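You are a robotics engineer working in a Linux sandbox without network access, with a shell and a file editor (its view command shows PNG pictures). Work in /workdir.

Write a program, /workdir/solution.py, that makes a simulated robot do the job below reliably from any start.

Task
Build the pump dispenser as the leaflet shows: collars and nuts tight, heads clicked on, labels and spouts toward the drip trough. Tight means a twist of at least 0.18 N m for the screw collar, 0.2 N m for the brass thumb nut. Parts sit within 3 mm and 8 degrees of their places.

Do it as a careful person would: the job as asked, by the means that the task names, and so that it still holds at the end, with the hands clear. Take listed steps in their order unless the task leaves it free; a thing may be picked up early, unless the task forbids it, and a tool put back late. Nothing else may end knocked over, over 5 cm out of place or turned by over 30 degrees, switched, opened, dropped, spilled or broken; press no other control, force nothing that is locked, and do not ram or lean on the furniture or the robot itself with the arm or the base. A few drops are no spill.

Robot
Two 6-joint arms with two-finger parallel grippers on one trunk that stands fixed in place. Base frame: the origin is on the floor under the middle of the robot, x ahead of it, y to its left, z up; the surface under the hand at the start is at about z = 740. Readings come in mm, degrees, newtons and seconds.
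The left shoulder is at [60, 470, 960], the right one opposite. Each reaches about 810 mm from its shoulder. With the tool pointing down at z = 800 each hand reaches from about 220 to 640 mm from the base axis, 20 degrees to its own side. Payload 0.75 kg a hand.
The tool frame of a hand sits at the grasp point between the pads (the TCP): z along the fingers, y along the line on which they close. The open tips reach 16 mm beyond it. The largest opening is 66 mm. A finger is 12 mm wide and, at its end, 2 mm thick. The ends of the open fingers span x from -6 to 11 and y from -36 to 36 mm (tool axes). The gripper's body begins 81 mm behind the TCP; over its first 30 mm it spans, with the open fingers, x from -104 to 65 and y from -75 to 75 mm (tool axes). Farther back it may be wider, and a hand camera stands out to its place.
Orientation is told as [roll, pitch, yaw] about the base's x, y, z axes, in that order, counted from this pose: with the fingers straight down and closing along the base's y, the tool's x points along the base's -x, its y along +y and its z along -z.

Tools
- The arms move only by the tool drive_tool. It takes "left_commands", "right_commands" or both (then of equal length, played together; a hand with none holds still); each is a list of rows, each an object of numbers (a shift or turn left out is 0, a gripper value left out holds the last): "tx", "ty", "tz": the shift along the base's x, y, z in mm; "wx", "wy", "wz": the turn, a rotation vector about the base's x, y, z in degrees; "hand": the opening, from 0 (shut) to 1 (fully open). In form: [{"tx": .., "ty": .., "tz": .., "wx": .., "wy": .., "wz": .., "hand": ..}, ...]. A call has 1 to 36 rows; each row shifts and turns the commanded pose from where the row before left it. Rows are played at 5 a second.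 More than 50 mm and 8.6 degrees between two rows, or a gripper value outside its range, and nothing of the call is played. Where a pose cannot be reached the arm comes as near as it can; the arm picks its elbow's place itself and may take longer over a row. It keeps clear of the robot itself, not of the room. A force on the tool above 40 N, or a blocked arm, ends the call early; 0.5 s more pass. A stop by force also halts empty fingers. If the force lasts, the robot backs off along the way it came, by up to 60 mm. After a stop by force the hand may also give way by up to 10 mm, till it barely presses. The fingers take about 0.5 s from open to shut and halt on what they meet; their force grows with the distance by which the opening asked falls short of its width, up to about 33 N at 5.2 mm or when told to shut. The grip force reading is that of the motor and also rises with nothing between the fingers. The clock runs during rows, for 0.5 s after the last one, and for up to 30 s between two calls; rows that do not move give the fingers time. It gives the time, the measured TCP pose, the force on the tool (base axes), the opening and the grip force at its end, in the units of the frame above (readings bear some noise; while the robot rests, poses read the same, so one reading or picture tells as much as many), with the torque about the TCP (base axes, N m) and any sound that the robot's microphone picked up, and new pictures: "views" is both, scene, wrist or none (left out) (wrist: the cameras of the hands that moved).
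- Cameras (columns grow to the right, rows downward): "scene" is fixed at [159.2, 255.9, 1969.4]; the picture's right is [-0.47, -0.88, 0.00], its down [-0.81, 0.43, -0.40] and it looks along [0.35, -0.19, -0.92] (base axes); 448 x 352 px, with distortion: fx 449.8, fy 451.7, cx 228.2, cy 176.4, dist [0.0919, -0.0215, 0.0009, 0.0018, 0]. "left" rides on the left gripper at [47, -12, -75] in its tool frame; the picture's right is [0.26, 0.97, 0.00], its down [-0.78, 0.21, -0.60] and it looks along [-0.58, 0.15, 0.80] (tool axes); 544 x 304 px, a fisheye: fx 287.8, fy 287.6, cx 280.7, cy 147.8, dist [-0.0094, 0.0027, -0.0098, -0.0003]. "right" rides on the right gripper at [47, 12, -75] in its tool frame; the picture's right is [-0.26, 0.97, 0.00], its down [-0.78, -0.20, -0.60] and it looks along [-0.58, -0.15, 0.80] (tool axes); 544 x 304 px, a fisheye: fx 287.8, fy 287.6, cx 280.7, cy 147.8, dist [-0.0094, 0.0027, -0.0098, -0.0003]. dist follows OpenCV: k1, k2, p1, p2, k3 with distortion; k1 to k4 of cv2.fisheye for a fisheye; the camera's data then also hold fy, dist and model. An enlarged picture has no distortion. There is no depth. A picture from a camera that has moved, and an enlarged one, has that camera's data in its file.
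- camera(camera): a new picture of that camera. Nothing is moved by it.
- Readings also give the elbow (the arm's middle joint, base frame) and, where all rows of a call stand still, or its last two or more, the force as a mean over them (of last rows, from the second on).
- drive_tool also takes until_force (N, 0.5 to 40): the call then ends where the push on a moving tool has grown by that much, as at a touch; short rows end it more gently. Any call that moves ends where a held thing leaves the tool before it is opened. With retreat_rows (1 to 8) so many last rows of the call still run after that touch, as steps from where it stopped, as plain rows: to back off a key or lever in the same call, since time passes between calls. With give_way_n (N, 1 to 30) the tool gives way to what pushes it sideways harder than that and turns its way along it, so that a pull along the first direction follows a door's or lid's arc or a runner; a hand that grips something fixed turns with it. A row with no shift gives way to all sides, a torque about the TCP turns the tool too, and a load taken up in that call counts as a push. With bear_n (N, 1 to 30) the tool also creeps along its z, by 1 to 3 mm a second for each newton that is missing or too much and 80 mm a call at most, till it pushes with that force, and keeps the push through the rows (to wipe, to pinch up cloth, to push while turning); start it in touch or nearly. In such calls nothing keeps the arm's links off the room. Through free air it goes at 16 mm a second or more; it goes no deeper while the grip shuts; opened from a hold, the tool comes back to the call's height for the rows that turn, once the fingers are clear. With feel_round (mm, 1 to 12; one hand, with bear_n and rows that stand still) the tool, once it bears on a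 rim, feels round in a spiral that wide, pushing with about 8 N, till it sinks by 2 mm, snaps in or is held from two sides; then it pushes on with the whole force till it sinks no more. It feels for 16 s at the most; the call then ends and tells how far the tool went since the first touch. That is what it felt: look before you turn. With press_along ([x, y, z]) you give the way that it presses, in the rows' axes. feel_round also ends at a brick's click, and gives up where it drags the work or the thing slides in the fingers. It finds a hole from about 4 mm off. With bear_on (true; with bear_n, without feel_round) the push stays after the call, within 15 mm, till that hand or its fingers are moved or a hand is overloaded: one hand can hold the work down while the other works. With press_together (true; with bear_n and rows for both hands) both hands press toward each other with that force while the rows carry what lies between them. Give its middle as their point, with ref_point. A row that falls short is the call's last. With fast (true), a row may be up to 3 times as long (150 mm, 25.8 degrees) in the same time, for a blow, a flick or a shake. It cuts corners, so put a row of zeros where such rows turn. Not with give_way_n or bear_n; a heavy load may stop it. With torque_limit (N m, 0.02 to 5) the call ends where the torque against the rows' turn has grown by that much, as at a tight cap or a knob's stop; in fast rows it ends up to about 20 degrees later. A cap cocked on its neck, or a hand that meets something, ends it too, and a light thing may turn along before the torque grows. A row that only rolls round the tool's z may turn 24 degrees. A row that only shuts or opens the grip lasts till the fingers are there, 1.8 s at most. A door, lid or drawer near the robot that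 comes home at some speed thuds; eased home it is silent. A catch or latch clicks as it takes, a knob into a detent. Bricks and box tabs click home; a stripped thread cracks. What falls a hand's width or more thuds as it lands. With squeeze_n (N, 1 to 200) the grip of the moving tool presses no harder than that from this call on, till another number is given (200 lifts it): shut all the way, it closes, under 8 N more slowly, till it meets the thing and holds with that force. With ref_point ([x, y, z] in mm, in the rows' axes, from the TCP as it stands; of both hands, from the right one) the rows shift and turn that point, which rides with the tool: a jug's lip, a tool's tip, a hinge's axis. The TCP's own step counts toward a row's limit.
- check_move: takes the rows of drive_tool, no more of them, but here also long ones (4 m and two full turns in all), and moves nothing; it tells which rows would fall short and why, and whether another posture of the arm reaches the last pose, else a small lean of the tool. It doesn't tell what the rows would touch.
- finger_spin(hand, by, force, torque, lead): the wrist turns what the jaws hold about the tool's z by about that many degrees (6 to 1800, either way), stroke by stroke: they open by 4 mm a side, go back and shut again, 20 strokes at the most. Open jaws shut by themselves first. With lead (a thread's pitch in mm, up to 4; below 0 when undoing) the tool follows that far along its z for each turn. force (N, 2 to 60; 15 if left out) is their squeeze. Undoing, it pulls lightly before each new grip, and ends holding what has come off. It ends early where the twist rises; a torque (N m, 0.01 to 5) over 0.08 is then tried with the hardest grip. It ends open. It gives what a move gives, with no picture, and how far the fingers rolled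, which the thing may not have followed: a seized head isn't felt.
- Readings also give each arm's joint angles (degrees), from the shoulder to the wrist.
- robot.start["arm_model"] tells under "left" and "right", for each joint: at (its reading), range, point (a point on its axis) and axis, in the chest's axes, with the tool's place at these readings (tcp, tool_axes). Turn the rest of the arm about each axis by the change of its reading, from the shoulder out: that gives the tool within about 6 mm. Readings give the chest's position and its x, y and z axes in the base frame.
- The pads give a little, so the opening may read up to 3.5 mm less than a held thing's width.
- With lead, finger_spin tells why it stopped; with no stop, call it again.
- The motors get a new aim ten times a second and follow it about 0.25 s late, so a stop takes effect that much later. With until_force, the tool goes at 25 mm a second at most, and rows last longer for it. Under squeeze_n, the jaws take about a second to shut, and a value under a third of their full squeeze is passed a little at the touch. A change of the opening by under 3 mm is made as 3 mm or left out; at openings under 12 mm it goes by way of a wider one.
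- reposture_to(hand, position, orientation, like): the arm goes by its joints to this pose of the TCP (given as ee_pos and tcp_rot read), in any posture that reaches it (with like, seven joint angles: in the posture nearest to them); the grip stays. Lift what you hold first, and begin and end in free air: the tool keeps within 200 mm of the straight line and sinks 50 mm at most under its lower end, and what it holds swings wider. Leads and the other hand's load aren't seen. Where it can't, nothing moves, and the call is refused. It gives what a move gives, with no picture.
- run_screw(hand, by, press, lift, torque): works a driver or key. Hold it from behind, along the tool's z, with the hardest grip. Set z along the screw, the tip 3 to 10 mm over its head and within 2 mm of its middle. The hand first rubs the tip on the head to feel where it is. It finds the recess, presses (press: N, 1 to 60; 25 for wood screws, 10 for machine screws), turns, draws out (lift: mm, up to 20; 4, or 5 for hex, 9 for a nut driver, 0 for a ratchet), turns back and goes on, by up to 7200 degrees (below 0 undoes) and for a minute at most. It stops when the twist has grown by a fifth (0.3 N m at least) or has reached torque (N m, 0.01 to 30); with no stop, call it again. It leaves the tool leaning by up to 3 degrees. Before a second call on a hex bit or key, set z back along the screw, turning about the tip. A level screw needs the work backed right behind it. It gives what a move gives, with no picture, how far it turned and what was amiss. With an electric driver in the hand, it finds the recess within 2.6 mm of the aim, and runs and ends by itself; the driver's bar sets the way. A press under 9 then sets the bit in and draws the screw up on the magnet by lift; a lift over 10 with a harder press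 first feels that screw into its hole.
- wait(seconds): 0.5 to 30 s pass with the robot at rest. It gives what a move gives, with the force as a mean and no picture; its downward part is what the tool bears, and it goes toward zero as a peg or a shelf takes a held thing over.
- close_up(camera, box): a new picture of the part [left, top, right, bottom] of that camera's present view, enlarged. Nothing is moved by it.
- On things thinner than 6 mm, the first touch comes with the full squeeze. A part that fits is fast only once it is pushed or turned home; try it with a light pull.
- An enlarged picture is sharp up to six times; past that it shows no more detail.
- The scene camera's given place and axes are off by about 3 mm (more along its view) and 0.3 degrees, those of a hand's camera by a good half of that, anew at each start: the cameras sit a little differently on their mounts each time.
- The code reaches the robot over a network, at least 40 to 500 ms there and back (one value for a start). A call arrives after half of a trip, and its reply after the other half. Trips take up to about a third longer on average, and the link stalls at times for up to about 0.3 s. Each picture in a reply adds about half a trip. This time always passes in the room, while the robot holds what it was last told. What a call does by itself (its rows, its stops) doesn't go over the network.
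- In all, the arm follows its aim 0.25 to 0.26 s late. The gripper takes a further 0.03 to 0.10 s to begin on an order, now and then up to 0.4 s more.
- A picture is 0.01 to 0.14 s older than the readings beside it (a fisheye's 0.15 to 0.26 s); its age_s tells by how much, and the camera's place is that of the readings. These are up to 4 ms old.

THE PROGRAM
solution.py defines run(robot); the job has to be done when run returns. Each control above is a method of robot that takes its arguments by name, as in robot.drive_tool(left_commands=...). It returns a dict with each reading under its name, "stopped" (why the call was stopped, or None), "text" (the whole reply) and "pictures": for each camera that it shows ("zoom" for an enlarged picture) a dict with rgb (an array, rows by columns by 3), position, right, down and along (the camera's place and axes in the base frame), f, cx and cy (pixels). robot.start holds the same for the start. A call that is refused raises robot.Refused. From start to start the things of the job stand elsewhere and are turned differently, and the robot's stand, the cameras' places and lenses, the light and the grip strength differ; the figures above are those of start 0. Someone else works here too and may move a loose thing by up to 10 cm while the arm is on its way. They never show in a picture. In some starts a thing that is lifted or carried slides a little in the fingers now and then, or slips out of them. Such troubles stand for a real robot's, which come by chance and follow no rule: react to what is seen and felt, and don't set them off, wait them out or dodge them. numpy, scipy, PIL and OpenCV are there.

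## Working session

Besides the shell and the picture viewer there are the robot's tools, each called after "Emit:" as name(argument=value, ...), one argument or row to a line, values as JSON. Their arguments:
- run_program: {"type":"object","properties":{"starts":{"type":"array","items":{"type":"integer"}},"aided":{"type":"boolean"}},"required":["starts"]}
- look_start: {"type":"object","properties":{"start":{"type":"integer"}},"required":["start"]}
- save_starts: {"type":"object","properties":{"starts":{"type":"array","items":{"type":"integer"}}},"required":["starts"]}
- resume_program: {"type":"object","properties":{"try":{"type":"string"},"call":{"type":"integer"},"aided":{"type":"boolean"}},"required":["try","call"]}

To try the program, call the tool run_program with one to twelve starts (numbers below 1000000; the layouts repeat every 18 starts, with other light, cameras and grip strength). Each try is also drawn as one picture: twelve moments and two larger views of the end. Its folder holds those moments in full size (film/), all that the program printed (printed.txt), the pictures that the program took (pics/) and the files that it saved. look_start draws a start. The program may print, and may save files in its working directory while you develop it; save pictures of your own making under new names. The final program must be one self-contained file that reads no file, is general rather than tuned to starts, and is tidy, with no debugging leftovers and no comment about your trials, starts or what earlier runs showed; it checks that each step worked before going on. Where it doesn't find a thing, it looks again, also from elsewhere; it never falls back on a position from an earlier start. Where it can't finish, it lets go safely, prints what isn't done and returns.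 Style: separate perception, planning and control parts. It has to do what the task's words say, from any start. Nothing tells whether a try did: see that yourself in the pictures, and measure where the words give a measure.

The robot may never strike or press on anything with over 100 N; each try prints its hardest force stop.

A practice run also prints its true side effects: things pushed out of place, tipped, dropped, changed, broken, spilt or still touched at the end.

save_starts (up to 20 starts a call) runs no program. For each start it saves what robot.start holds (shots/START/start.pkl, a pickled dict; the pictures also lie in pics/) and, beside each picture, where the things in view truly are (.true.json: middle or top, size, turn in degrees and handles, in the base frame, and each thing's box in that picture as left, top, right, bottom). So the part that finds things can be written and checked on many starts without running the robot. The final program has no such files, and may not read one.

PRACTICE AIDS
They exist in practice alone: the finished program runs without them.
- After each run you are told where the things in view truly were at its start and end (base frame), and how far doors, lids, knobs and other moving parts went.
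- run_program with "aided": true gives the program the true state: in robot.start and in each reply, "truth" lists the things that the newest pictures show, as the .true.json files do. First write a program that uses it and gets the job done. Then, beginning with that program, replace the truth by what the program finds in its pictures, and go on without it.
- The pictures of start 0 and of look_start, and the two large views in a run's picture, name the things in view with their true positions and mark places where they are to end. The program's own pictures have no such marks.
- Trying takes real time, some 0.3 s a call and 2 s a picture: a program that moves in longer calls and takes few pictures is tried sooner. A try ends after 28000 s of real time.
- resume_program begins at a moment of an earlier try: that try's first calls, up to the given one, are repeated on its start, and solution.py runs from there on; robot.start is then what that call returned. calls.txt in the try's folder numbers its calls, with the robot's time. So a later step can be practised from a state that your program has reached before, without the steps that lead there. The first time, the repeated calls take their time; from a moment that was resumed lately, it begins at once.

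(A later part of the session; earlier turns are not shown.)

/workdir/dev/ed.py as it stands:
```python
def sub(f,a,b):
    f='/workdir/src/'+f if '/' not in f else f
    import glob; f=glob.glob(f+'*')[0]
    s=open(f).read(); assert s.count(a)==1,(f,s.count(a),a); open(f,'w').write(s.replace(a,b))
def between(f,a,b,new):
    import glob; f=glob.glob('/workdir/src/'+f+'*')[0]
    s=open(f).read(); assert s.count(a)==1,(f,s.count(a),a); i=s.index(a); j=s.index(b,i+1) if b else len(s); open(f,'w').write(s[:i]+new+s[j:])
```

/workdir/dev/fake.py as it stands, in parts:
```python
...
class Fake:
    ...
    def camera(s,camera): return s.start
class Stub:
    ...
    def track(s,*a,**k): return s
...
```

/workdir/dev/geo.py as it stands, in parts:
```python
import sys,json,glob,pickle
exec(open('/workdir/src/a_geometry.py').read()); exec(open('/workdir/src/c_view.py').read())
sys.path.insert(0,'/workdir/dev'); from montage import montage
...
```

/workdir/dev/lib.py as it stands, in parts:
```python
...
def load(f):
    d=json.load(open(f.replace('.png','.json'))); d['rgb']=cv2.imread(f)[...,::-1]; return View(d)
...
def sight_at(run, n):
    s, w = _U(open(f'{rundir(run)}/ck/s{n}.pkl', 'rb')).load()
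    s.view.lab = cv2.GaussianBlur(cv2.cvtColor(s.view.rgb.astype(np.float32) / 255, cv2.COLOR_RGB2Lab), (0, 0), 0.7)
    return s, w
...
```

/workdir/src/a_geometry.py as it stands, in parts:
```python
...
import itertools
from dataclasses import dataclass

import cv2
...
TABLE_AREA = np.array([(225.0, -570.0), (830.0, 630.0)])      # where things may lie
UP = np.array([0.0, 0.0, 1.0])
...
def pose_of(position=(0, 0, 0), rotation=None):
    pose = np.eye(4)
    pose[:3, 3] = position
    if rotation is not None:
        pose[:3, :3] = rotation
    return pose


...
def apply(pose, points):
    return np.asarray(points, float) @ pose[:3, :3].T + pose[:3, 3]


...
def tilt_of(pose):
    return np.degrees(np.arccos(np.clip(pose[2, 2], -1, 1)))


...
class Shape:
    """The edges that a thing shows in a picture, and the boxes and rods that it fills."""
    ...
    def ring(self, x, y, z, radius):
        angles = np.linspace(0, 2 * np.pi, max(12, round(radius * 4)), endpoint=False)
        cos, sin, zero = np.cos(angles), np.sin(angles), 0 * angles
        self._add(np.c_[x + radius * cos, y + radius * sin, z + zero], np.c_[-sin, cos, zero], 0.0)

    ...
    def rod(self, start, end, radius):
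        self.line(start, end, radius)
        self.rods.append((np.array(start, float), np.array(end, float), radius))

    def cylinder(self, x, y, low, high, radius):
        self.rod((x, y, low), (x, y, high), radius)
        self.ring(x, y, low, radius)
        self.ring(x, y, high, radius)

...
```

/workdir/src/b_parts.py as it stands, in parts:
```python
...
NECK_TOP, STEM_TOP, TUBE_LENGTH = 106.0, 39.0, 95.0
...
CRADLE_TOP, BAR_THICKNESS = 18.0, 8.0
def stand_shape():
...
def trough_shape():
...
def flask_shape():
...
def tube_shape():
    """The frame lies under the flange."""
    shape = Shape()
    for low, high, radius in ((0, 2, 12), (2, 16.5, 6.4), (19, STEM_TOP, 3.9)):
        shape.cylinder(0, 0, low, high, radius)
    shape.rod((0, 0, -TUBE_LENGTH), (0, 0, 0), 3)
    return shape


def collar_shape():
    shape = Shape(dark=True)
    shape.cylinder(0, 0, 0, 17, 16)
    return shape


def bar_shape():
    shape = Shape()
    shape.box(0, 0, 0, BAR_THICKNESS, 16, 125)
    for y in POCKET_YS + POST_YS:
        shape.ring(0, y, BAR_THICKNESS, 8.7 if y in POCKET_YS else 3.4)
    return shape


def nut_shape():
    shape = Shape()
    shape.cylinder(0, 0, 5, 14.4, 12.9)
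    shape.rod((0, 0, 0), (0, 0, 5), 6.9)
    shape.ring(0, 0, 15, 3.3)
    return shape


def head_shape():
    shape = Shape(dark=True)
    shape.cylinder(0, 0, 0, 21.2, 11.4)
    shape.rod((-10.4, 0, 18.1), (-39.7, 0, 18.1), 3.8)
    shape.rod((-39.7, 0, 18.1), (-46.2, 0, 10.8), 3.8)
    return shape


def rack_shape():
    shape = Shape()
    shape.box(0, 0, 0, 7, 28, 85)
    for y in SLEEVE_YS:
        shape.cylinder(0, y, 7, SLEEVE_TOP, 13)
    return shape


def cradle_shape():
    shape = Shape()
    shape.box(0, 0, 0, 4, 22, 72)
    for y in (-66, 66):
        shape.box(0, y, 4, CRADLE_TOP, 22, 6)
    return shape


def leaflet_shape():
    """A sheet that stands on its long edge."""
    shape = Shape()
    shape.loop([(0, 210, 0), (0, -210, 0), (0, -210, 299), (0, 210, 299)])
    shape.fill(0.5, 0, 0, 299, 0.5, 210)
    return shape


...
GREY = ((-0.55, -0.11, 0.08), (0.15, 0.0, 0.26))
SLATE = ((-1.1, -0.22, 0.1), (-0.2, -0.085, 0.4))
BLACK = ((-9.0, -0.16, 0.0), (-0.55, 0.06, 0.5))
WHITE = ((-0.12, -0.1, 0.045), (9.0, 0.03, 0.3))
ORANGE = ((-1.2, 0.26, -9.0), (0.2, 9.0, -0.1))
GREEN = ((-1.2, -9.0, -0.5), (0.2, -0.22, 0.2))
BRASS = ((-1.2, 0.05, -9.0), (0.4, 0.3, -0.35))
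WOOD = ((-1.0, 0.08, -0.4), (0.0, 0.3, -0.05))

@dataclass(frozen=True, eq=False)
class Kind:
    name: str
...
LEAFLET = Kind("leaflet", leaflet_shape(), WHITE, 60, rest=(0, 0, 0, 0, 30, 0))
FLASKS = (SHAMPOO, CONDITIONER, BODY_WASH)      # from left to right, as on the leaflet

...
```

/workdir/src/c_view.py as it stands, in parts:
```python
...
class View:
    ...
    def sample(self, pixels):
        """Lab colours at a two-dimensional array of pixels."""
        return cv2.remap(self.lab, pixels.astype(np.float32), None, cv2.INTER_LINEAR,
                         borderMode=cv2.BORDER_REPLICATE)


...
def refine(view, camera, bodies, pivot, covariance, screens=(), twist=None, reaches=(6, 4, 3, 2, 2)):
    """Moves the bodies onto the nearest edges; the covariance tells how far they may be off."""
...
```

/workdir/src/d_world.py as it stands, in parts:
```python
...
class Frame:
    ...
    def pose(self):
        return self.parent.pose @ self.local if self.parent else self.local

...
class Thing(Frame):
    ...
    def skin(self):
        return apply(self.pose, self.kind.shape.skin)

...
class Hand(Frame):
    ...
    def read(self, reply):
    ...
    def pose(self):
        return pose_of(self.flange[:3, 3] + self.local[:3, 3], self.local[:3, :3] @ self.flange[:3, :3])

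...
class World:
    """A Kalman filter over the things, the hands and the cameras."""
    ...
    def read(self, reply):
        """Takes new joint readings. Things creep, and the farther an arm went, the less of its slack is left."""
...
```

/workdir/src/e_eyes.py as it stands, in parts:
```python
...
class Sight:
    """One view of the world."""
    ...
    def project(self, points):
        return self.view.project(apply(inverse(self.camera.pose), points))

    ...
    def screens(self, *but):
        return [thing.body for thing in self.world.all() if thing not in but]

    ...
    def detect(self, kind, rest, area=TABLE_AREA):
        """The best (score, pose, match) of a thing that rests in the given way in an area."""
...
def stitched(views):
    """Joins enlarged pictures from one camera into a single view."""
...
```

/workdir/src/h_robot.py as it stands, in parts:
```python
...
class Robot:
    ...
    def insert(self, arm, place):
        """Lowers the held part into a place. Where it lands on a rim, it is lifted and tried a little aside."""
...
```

View /workdir/view/a.png

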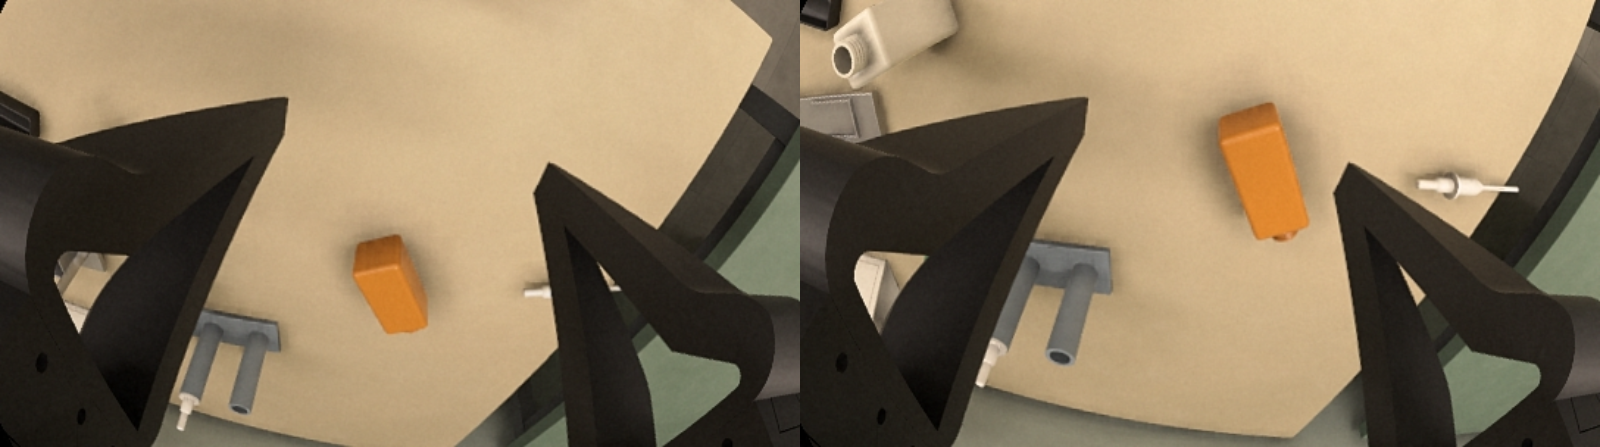

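```bash
cd /workdir && python - <<'E'
import sys; sys.path.insert(0,'dev')
from ed import *
# ---- parts
sub('b_parts',"    shape.rod((0, 0, -TUBE_LENGTH), (0, 0, 0), 3)\n","    shape.rod((0, 0, -28), (0, 0, -1), 7.5)\n    shape.rod((0, 0, -TUBE_LENGTH), (0, 0, -36), 3)\n")
sub('b_parts',"    shape.rod((0, 0, 0), (0, 0, 5), 6.9)\n","    shape.cylinder(0, 0, 0, 5, 6.9)\n")
between('b_parts','@dataclass(frozen=True, eq=False)\nclass Kind','FLASKS = ','''@dataclass(frozen=True)
class Handle:
    """Where the pads close on a part."""
    point: tuple
    width: float
    approach: float             # the opening on the way there

    @property
    def release(self):
        return self.width + 7


@dataclass(frozen=True, eq=False)
class Kind:
    name: str
    shape: Shape
    colour: tuple
    span: float = 360.0         # the range of turns about z that are told apart; 0 if round
    handles: tuple = ()         # the usual one, then those for awkward cases
    rests: tuple = (np.eye(4),)     # its poses on a table at the origin: as laid out, then as fallen
    lift: float = 25.0          # how far it has to rise to come free
    thread: float = 0.0         # how far it sinks in a turn
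    tight: float = 0.0          # N m
    mouth: float = 0.0          # the radius of an edge that only its underside has

    @property
    def score(self):
        """How well it has to match to count as found."""
        return 0.68 if self.shape.dark else 0.5


def lying(height, *turns):
    return pose_of(height * UP, functools.reduce(np.matmul, map(turn, turns)))


STANDING, SIDEWAYS, OVER = np.eye(4), (0, 90, 0), (0, 180, 0)
STAND = Kind("stand", stand_shape(), GREY)
TROUGH = Kind("drip trough", trough_shape(), BLACK, 180, (Handle((0, 0, 17), 33, 55),))
SHAMPOO = Kind("shampoo flask", flask_shape(), ORANGE, 360, (Handle((0, 0, 101), 24, 46),),
               (STANDING, lying(22, (0, -90, 0))))
CONDITIONER = replace(SHAMPOO, name="conditioner flask", colour=WHITE)
BODY_WASH = replace(SHAMPOO, name="body wash flask", colour=GREEN)
TUBE = Kind("dip tube", tube_shape(), WHITE, 0, (Handle((0, 0, 11), 13, 44),), (lying(12, (0, 84.6, 0)),),
            lift=TUBE_LENGTH + 8)
COLLAR = Kind("screw collar", collar_shape(), BLACK, 0, (Handle((0, 0, 11), 32, 54),),
              (STANDING, lying(16, SIDEWAYS), lying(17, OVER)), thread=3, tight=0.18, mouth=13)
BAR = Kind("locking bar", bar_shape(), GREY, 180,
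           (Handle((0, 0, 5), 32, 54), Handle((-11.5, 0, 4), 12, 22), Handle((11.5, 0, 4), 12, 22)),
           (pose_of(CRADLE_TOP * UP), STANDING))
NUT = Kind("thumb nut", nut_shape(), BRASS, 0, (Handle((0, 0, 10), 25.5, 47),),
           (STANDING, lying(12.9, SIDEWAYS), lying(15, OVER)), thread=1, tight=0.2, mouth=6.9)
HEAD = Kind("pump head", head_shape(), BLACK, 360, (Handle((0, 0, 11), 23, 45), Handle((0, 0, 5), 23, 36)),
            (STANDING, lying(11.4, SIDEWAYS), lying(22.5, OVER),
             lying(11.4, SIDEWAYS, (0, 0, 99.5)), lying(11.4, SIDEWAYS, (0, 0, -99.5))))
RACK = Kind("tube rack", rack_shape(), SLATE, 180)
CRADLE = Kind("bar rest", cradle_shape(), WOOD, 180)
LEAFLET = Kind("leaflet", leaflet_shape(), WHITE, 60, rests=(lying(0, (0, 30, 0)),))
''')
sub('a_geometry',"from dataclasses import dataclass\n","from dataclasses import dataclass, replace\n")
E
cat > /tmp/t.py <<'E'
exec(open('/workdir/dev/lib.py').read())
def mouth(s,kind,pose):
    top=apply(pose,kind.shape.skin)[:,2].max(); m=Shape(); m.ring(0,0,0,kind.mouth); P=pose_of((*pose[:2,3],top))
    return refine(s.view,s.camera.pose,[(m,P)],P[:3,3],np.diag([.5,.5,.01,.01,.01,.01]),s.screens(),reaches=(3,2,2)).quality
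for n in (132,136,141,143,145,147,149):
    s,_=sight_at('021_start36',n)
    if n!=132: s.track()
    print('==',n)
    for kind,areas in ((SHAMPOO,[None]),(TUBE,[None]),(COLLAR,[None]),(NUT,[None]),(HEAD,[None])):
        if n>136 and kind in (SHAMPOO,TUBE) or n==136 and kind not in (SHAMPOO,TUBE): continue
        o=''; t0=time.time()
        for rest in kind.rests:
            sc,P,f=s.detect(kind,rest,TABLE_AREA+[(-20,),(40,)])
            o+=f' | {sc:.2f}'+(f' {P[:2,3].round()}' if sc>.4 else '')+(f' m{mouth(s,kind,P):.2f}' if sc>.4 and kind.mouth and abs(tilt_of(P)-90)>45 else '')
        print(kind.name[-6:],o,f'{time.time()-t0:.1f}s')
E
python /tmp/t.py; ls dev/*.py | tr '\n' ' '; grep -l 'keep/s' dev/*.py
```

```text
== 132
 flask  | 0.37 | 0.84 [480. 502.] 1.1s
p tube  | 0.41 [497. 692.] 0.2s
collar  | 0.93 [ 502. -421.] m0.22 | 0.76 [ 504. -424.] | 0.93 [ 502. -421.] m0.23 0.4s
mb nut  | 0.74 [ 388. -170.] m0.62 | 0.63 [ 375. -433.] | 0.69 [ 369. -429.] m0.28 0.4s
p head  | 0.72 [ 563. -424.] | 0.69 [ 507. -352.] | 0.93 [ 563. -424.] | 0.89 [ 486. -349.] | 0.69 [ 570. -432.] 0.9s
== 136
 flask  | 0.52 [506. 517.] | 0.94 [482. 503.] 0.5s
p tube  | 0.52 [499. 694.] 0.1s
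== 141
collar  | 0.69 [ 504. -421.] m0.63 | 0.59 [ 556. -432.] | 0.68 [ 504. -421.] m0.63 0.5s
mb nut  | 0.73 [ 367. -429.] m0.45 | 0.62 [ 376. -428.] | 0.58 [ 369. -429.] m0.00 0.2s
p head  | 0.75 [ 565. -424.] | 0.67 [ 575. -423.] | 0.85 [ 564. -424.] | 0.86 [ 486. -349.] | 0.65 [ 568. -413.] 1.1s
== 143
collar  | 0.80 [ 503. -421.] m0.33 | 0.60 [ 506. -422.] | 0.80 [ 503. -421.] m0.35 0.5s
mb nut  | 0.48 [ 395. -174.] m0.47 | 0.65 [ 391. -170.] | 0.72 [ 389. -173.] m0.40 0.2s
p head  | 0.70 [ 564. -424.] | 0.74 [ 507. -352.] | 0.87 [ 563. -424.] | 0.89 [ 486. -349.] | 0.57 [ 507. -350.] 1.0s
== 145
collar  | 0.35 | 0.53 [ 497. -343.] | 0.35 0.2s
mb nut  | 0.75 [ 367. -428.] m0.37 | 0.74 [ 390. -170.] | 0.63 [ 369. -428.] m0.13 0.3s
p head  | 0.72 [ 498. -350.] | 0.63 [ 508. -352.] | 0.66 [ 496. -350.] | 0.82 [ 486. -349.] | 0.61 [ 507. -351.] 0.7s
== 147
collar  | 0.62 [ 505. -421.] m0.62 | 0.60 [ 491. -413.] | 0.69 [ 503. -424.] m0.62 0.6s
mb nut  | 0.40 [ 385. -175.] m0.59 | 0.64 [ 396. -173.] | 0.59 [ 389. -173.] m0.01 0.2s
p head  | 0.78 [ 565. -425.] | 0.67 [ 574. -430.] | 0.86 [ 563. -424.] | 0.85 [ 486. -350.] | 0.75 [ 572. -430.] 1.0s
== 149
collar  | 0.86 [ 504. -421.] m0.44 | 0.73 [ 571. -424.] | 0.87 [ 502. -422.] m0.19 0.4s
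mb nut  | 0.00 | 0.00 | 0.00 0.0s
p head  | 0.73 [ 564. -425.] | 0.78 [ 507. -352.] | 0.88 [ 563. -424.] | 0.87 [ 486. -350.] | 0.71 [ 572. -431.] 0.7s
dev/ed.py dev/errfit.py dev/fake.py dev/fing.py dev/fing2.py dev/foot.py dev/geo.py dev/jerr.py dev/kin0.py dev/kreg.py dev/lib.py dev/m2.py dev/mk.py dev/montage.py dev/pano.py dev/rp.py dev/t1.py dev/t2.py dev/t3.py dev/t4.py dev/t5.py dev/t6.py dev/t7.py dev/t8.py dev/tab.py dev/x0.py dev/x1.py dev/x2.py dev/x3.py dev/x4.py dev/x5.py dev/xl.py dev/fake.py
dev/pano.py
dev/t4.py
dev/t5.py
dev/t6.py
dev/t7.py
```

```bash
cd /workdir && cat > /tmp/t.py <<'E'
exec(open('/workdir/dev/lib.py').read())
def flat(s,kind,pose):
    top=kind.shape.skin[:,2].max(); R={COLLAR:np.linspace(9.5,13.8,5),NUT:np.linspace(5.5,10.5,5)}[kind]
    a=np.radians(np.arange(0,360,10)); pts=np.stack([R[:,None]*np.cos(a),R[:,None]*np.sin(a),top+0*R[:,None]*a],-1)
    L=s.view.sample(s.project(apply(pose,pts)))[...,0]
    lo,hi=np.percentile(L,(15,85))
    ext=np.mgrid[-20:20:.5,-20:20:.5]; g=np.stack([ext[0],ext[1],top+0*ext[0]],-1)
    T[kind].append(cv2.remap(s.view.rgb[...,::-1].copy(),s.project(apply(pose,g)).astype(np.float32),None,cv2.INTER_LINEAR))
    return round((hi-lo)/(hi+5),2)
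T={COLLAR:[],NUT:[]}; out={COLLAR:[],NUT:[]}
for n in range(18,36):
    w=World(pickle.load(open(f'shots/{n%18}/start.pkl','rb')))
    v=stitched([load(f) for f in sorted(glob.glob(f'keep/s{n}/*zoom.png'))]); w.scene.local=v.pose
    s=Sight(w,v,w.scene)
    for name,P in pickle.load(open(f'keep/s{n}/found.pkl','rb')):
        for k in out:
            if name==k.name: out[k].append(flat(s,k,P))
for k in out: print(k.name,np.sort(out[k])); T[k]=T[k][::len(T[k])//12][:12]
for n in (132,141,143,145,147,149):
    s,_=sight_at('021_start36',n)
    if n!=132: s.track()
    for k in out:
        sc,P,f=s.detect(k,np.eye(4))
        if sc>.45: print(n,k.name,round(sc,2),flat(s,k,P))
cv2.imwrite('view/a.png',np.vstack([np.hstack((T[k]+[0*T[k][0]]*9)[:18]) for k in T]))
E
python /tmp/t.py
```

```text
screw collar [0.03 0.03 0.03 0.03 0.03 0.04 0.04 0.04 0.04 0.04 0.04 0.04 0.04 0.05 0.05 0.05 0.05 0.05 0.05 0.05 0.05 0.05 0.05 0.05 0.05 0.05 0.05 0.06 0.06 0.06 0.06 0.06 0.06 0.06 0.06 0.06 0.06 0.06 0.06
 0.06 0.07 0.07 0.07 0.07 0.07 0.07 0.07 0.07 0.07 0.08 0.08 0.08]
thumb nut [0.01 0.02 0.02 0.02 0.02 0.02 0.02 0.02 0.02 0.02 0.02 0.02 0.02 0.02 0.03 0.03 0.03 0.03 0.03 0.03 0.03 0.03 0.04 0.04 0.04 0.04 0.04 0.04 0.05 0.05 0.05 0.05 0.05 0.05 0.05]
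132 screw collar 0.93 0.65
132 thumb nut 0.74 0.48
141 screw collar 0.69 0.66
141 thumb nut 0.73 0.19
143 screw collar 0.8 0.64
143 thumb nut 0.48 0.43
145 thumb nut 0.75 0.25
147 screw collar 0.62 0.65
149 screw collar 0.86 0.72
```

View /workdir/view/a.png

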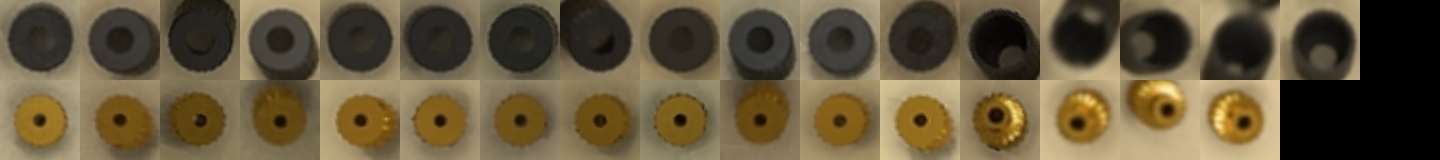

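```bash
cd /workdir
diff -q src keep/src_v5; grep -n 'class Handle' -A3 src/b_parts.py; sed -n 1,40p dev/t7.py | cut -c1-200
```

```text
Files src/a_geometry.py and keep/src_v5/a_geometry.py differ
Files src/b_parts.py and keep/src_v5/b_parts.py differ
129:class Handle:
130-    """Where the pads close on a part."""
131-    point: tuple
132-    width: float
exec(open('/workdir/dev/lib.py').read())
for n,s in enumerate([19,33,34,31,21,25]):
    w=World(pickle.load(open(f'shots/{s%18}/start.pkl','rb'))); w.read(pickle.load(open(f'keep/s{s}/log.pkl','rb'))[0][3])
    v=load(f'keep/s{s}/001_scene.png'); w.scene.local=v.pose
    sight=Sight(w,v,w.scene); t=Thing(w,LEAFLET,None,np.eye(4),np.ones(6)); t.lost=True; sight.find(t,TABLE_AREA+[(300,0),(150,0)])
    im=overlay(sight)
    for p in sight.project(apply(t.pose,LEAFLET.shape.core)): cv2.circle(im,tuple(p.astype(int)),1,(0,0,255))
    cv2.imwrite(f'view/m{n}.png',im)
```

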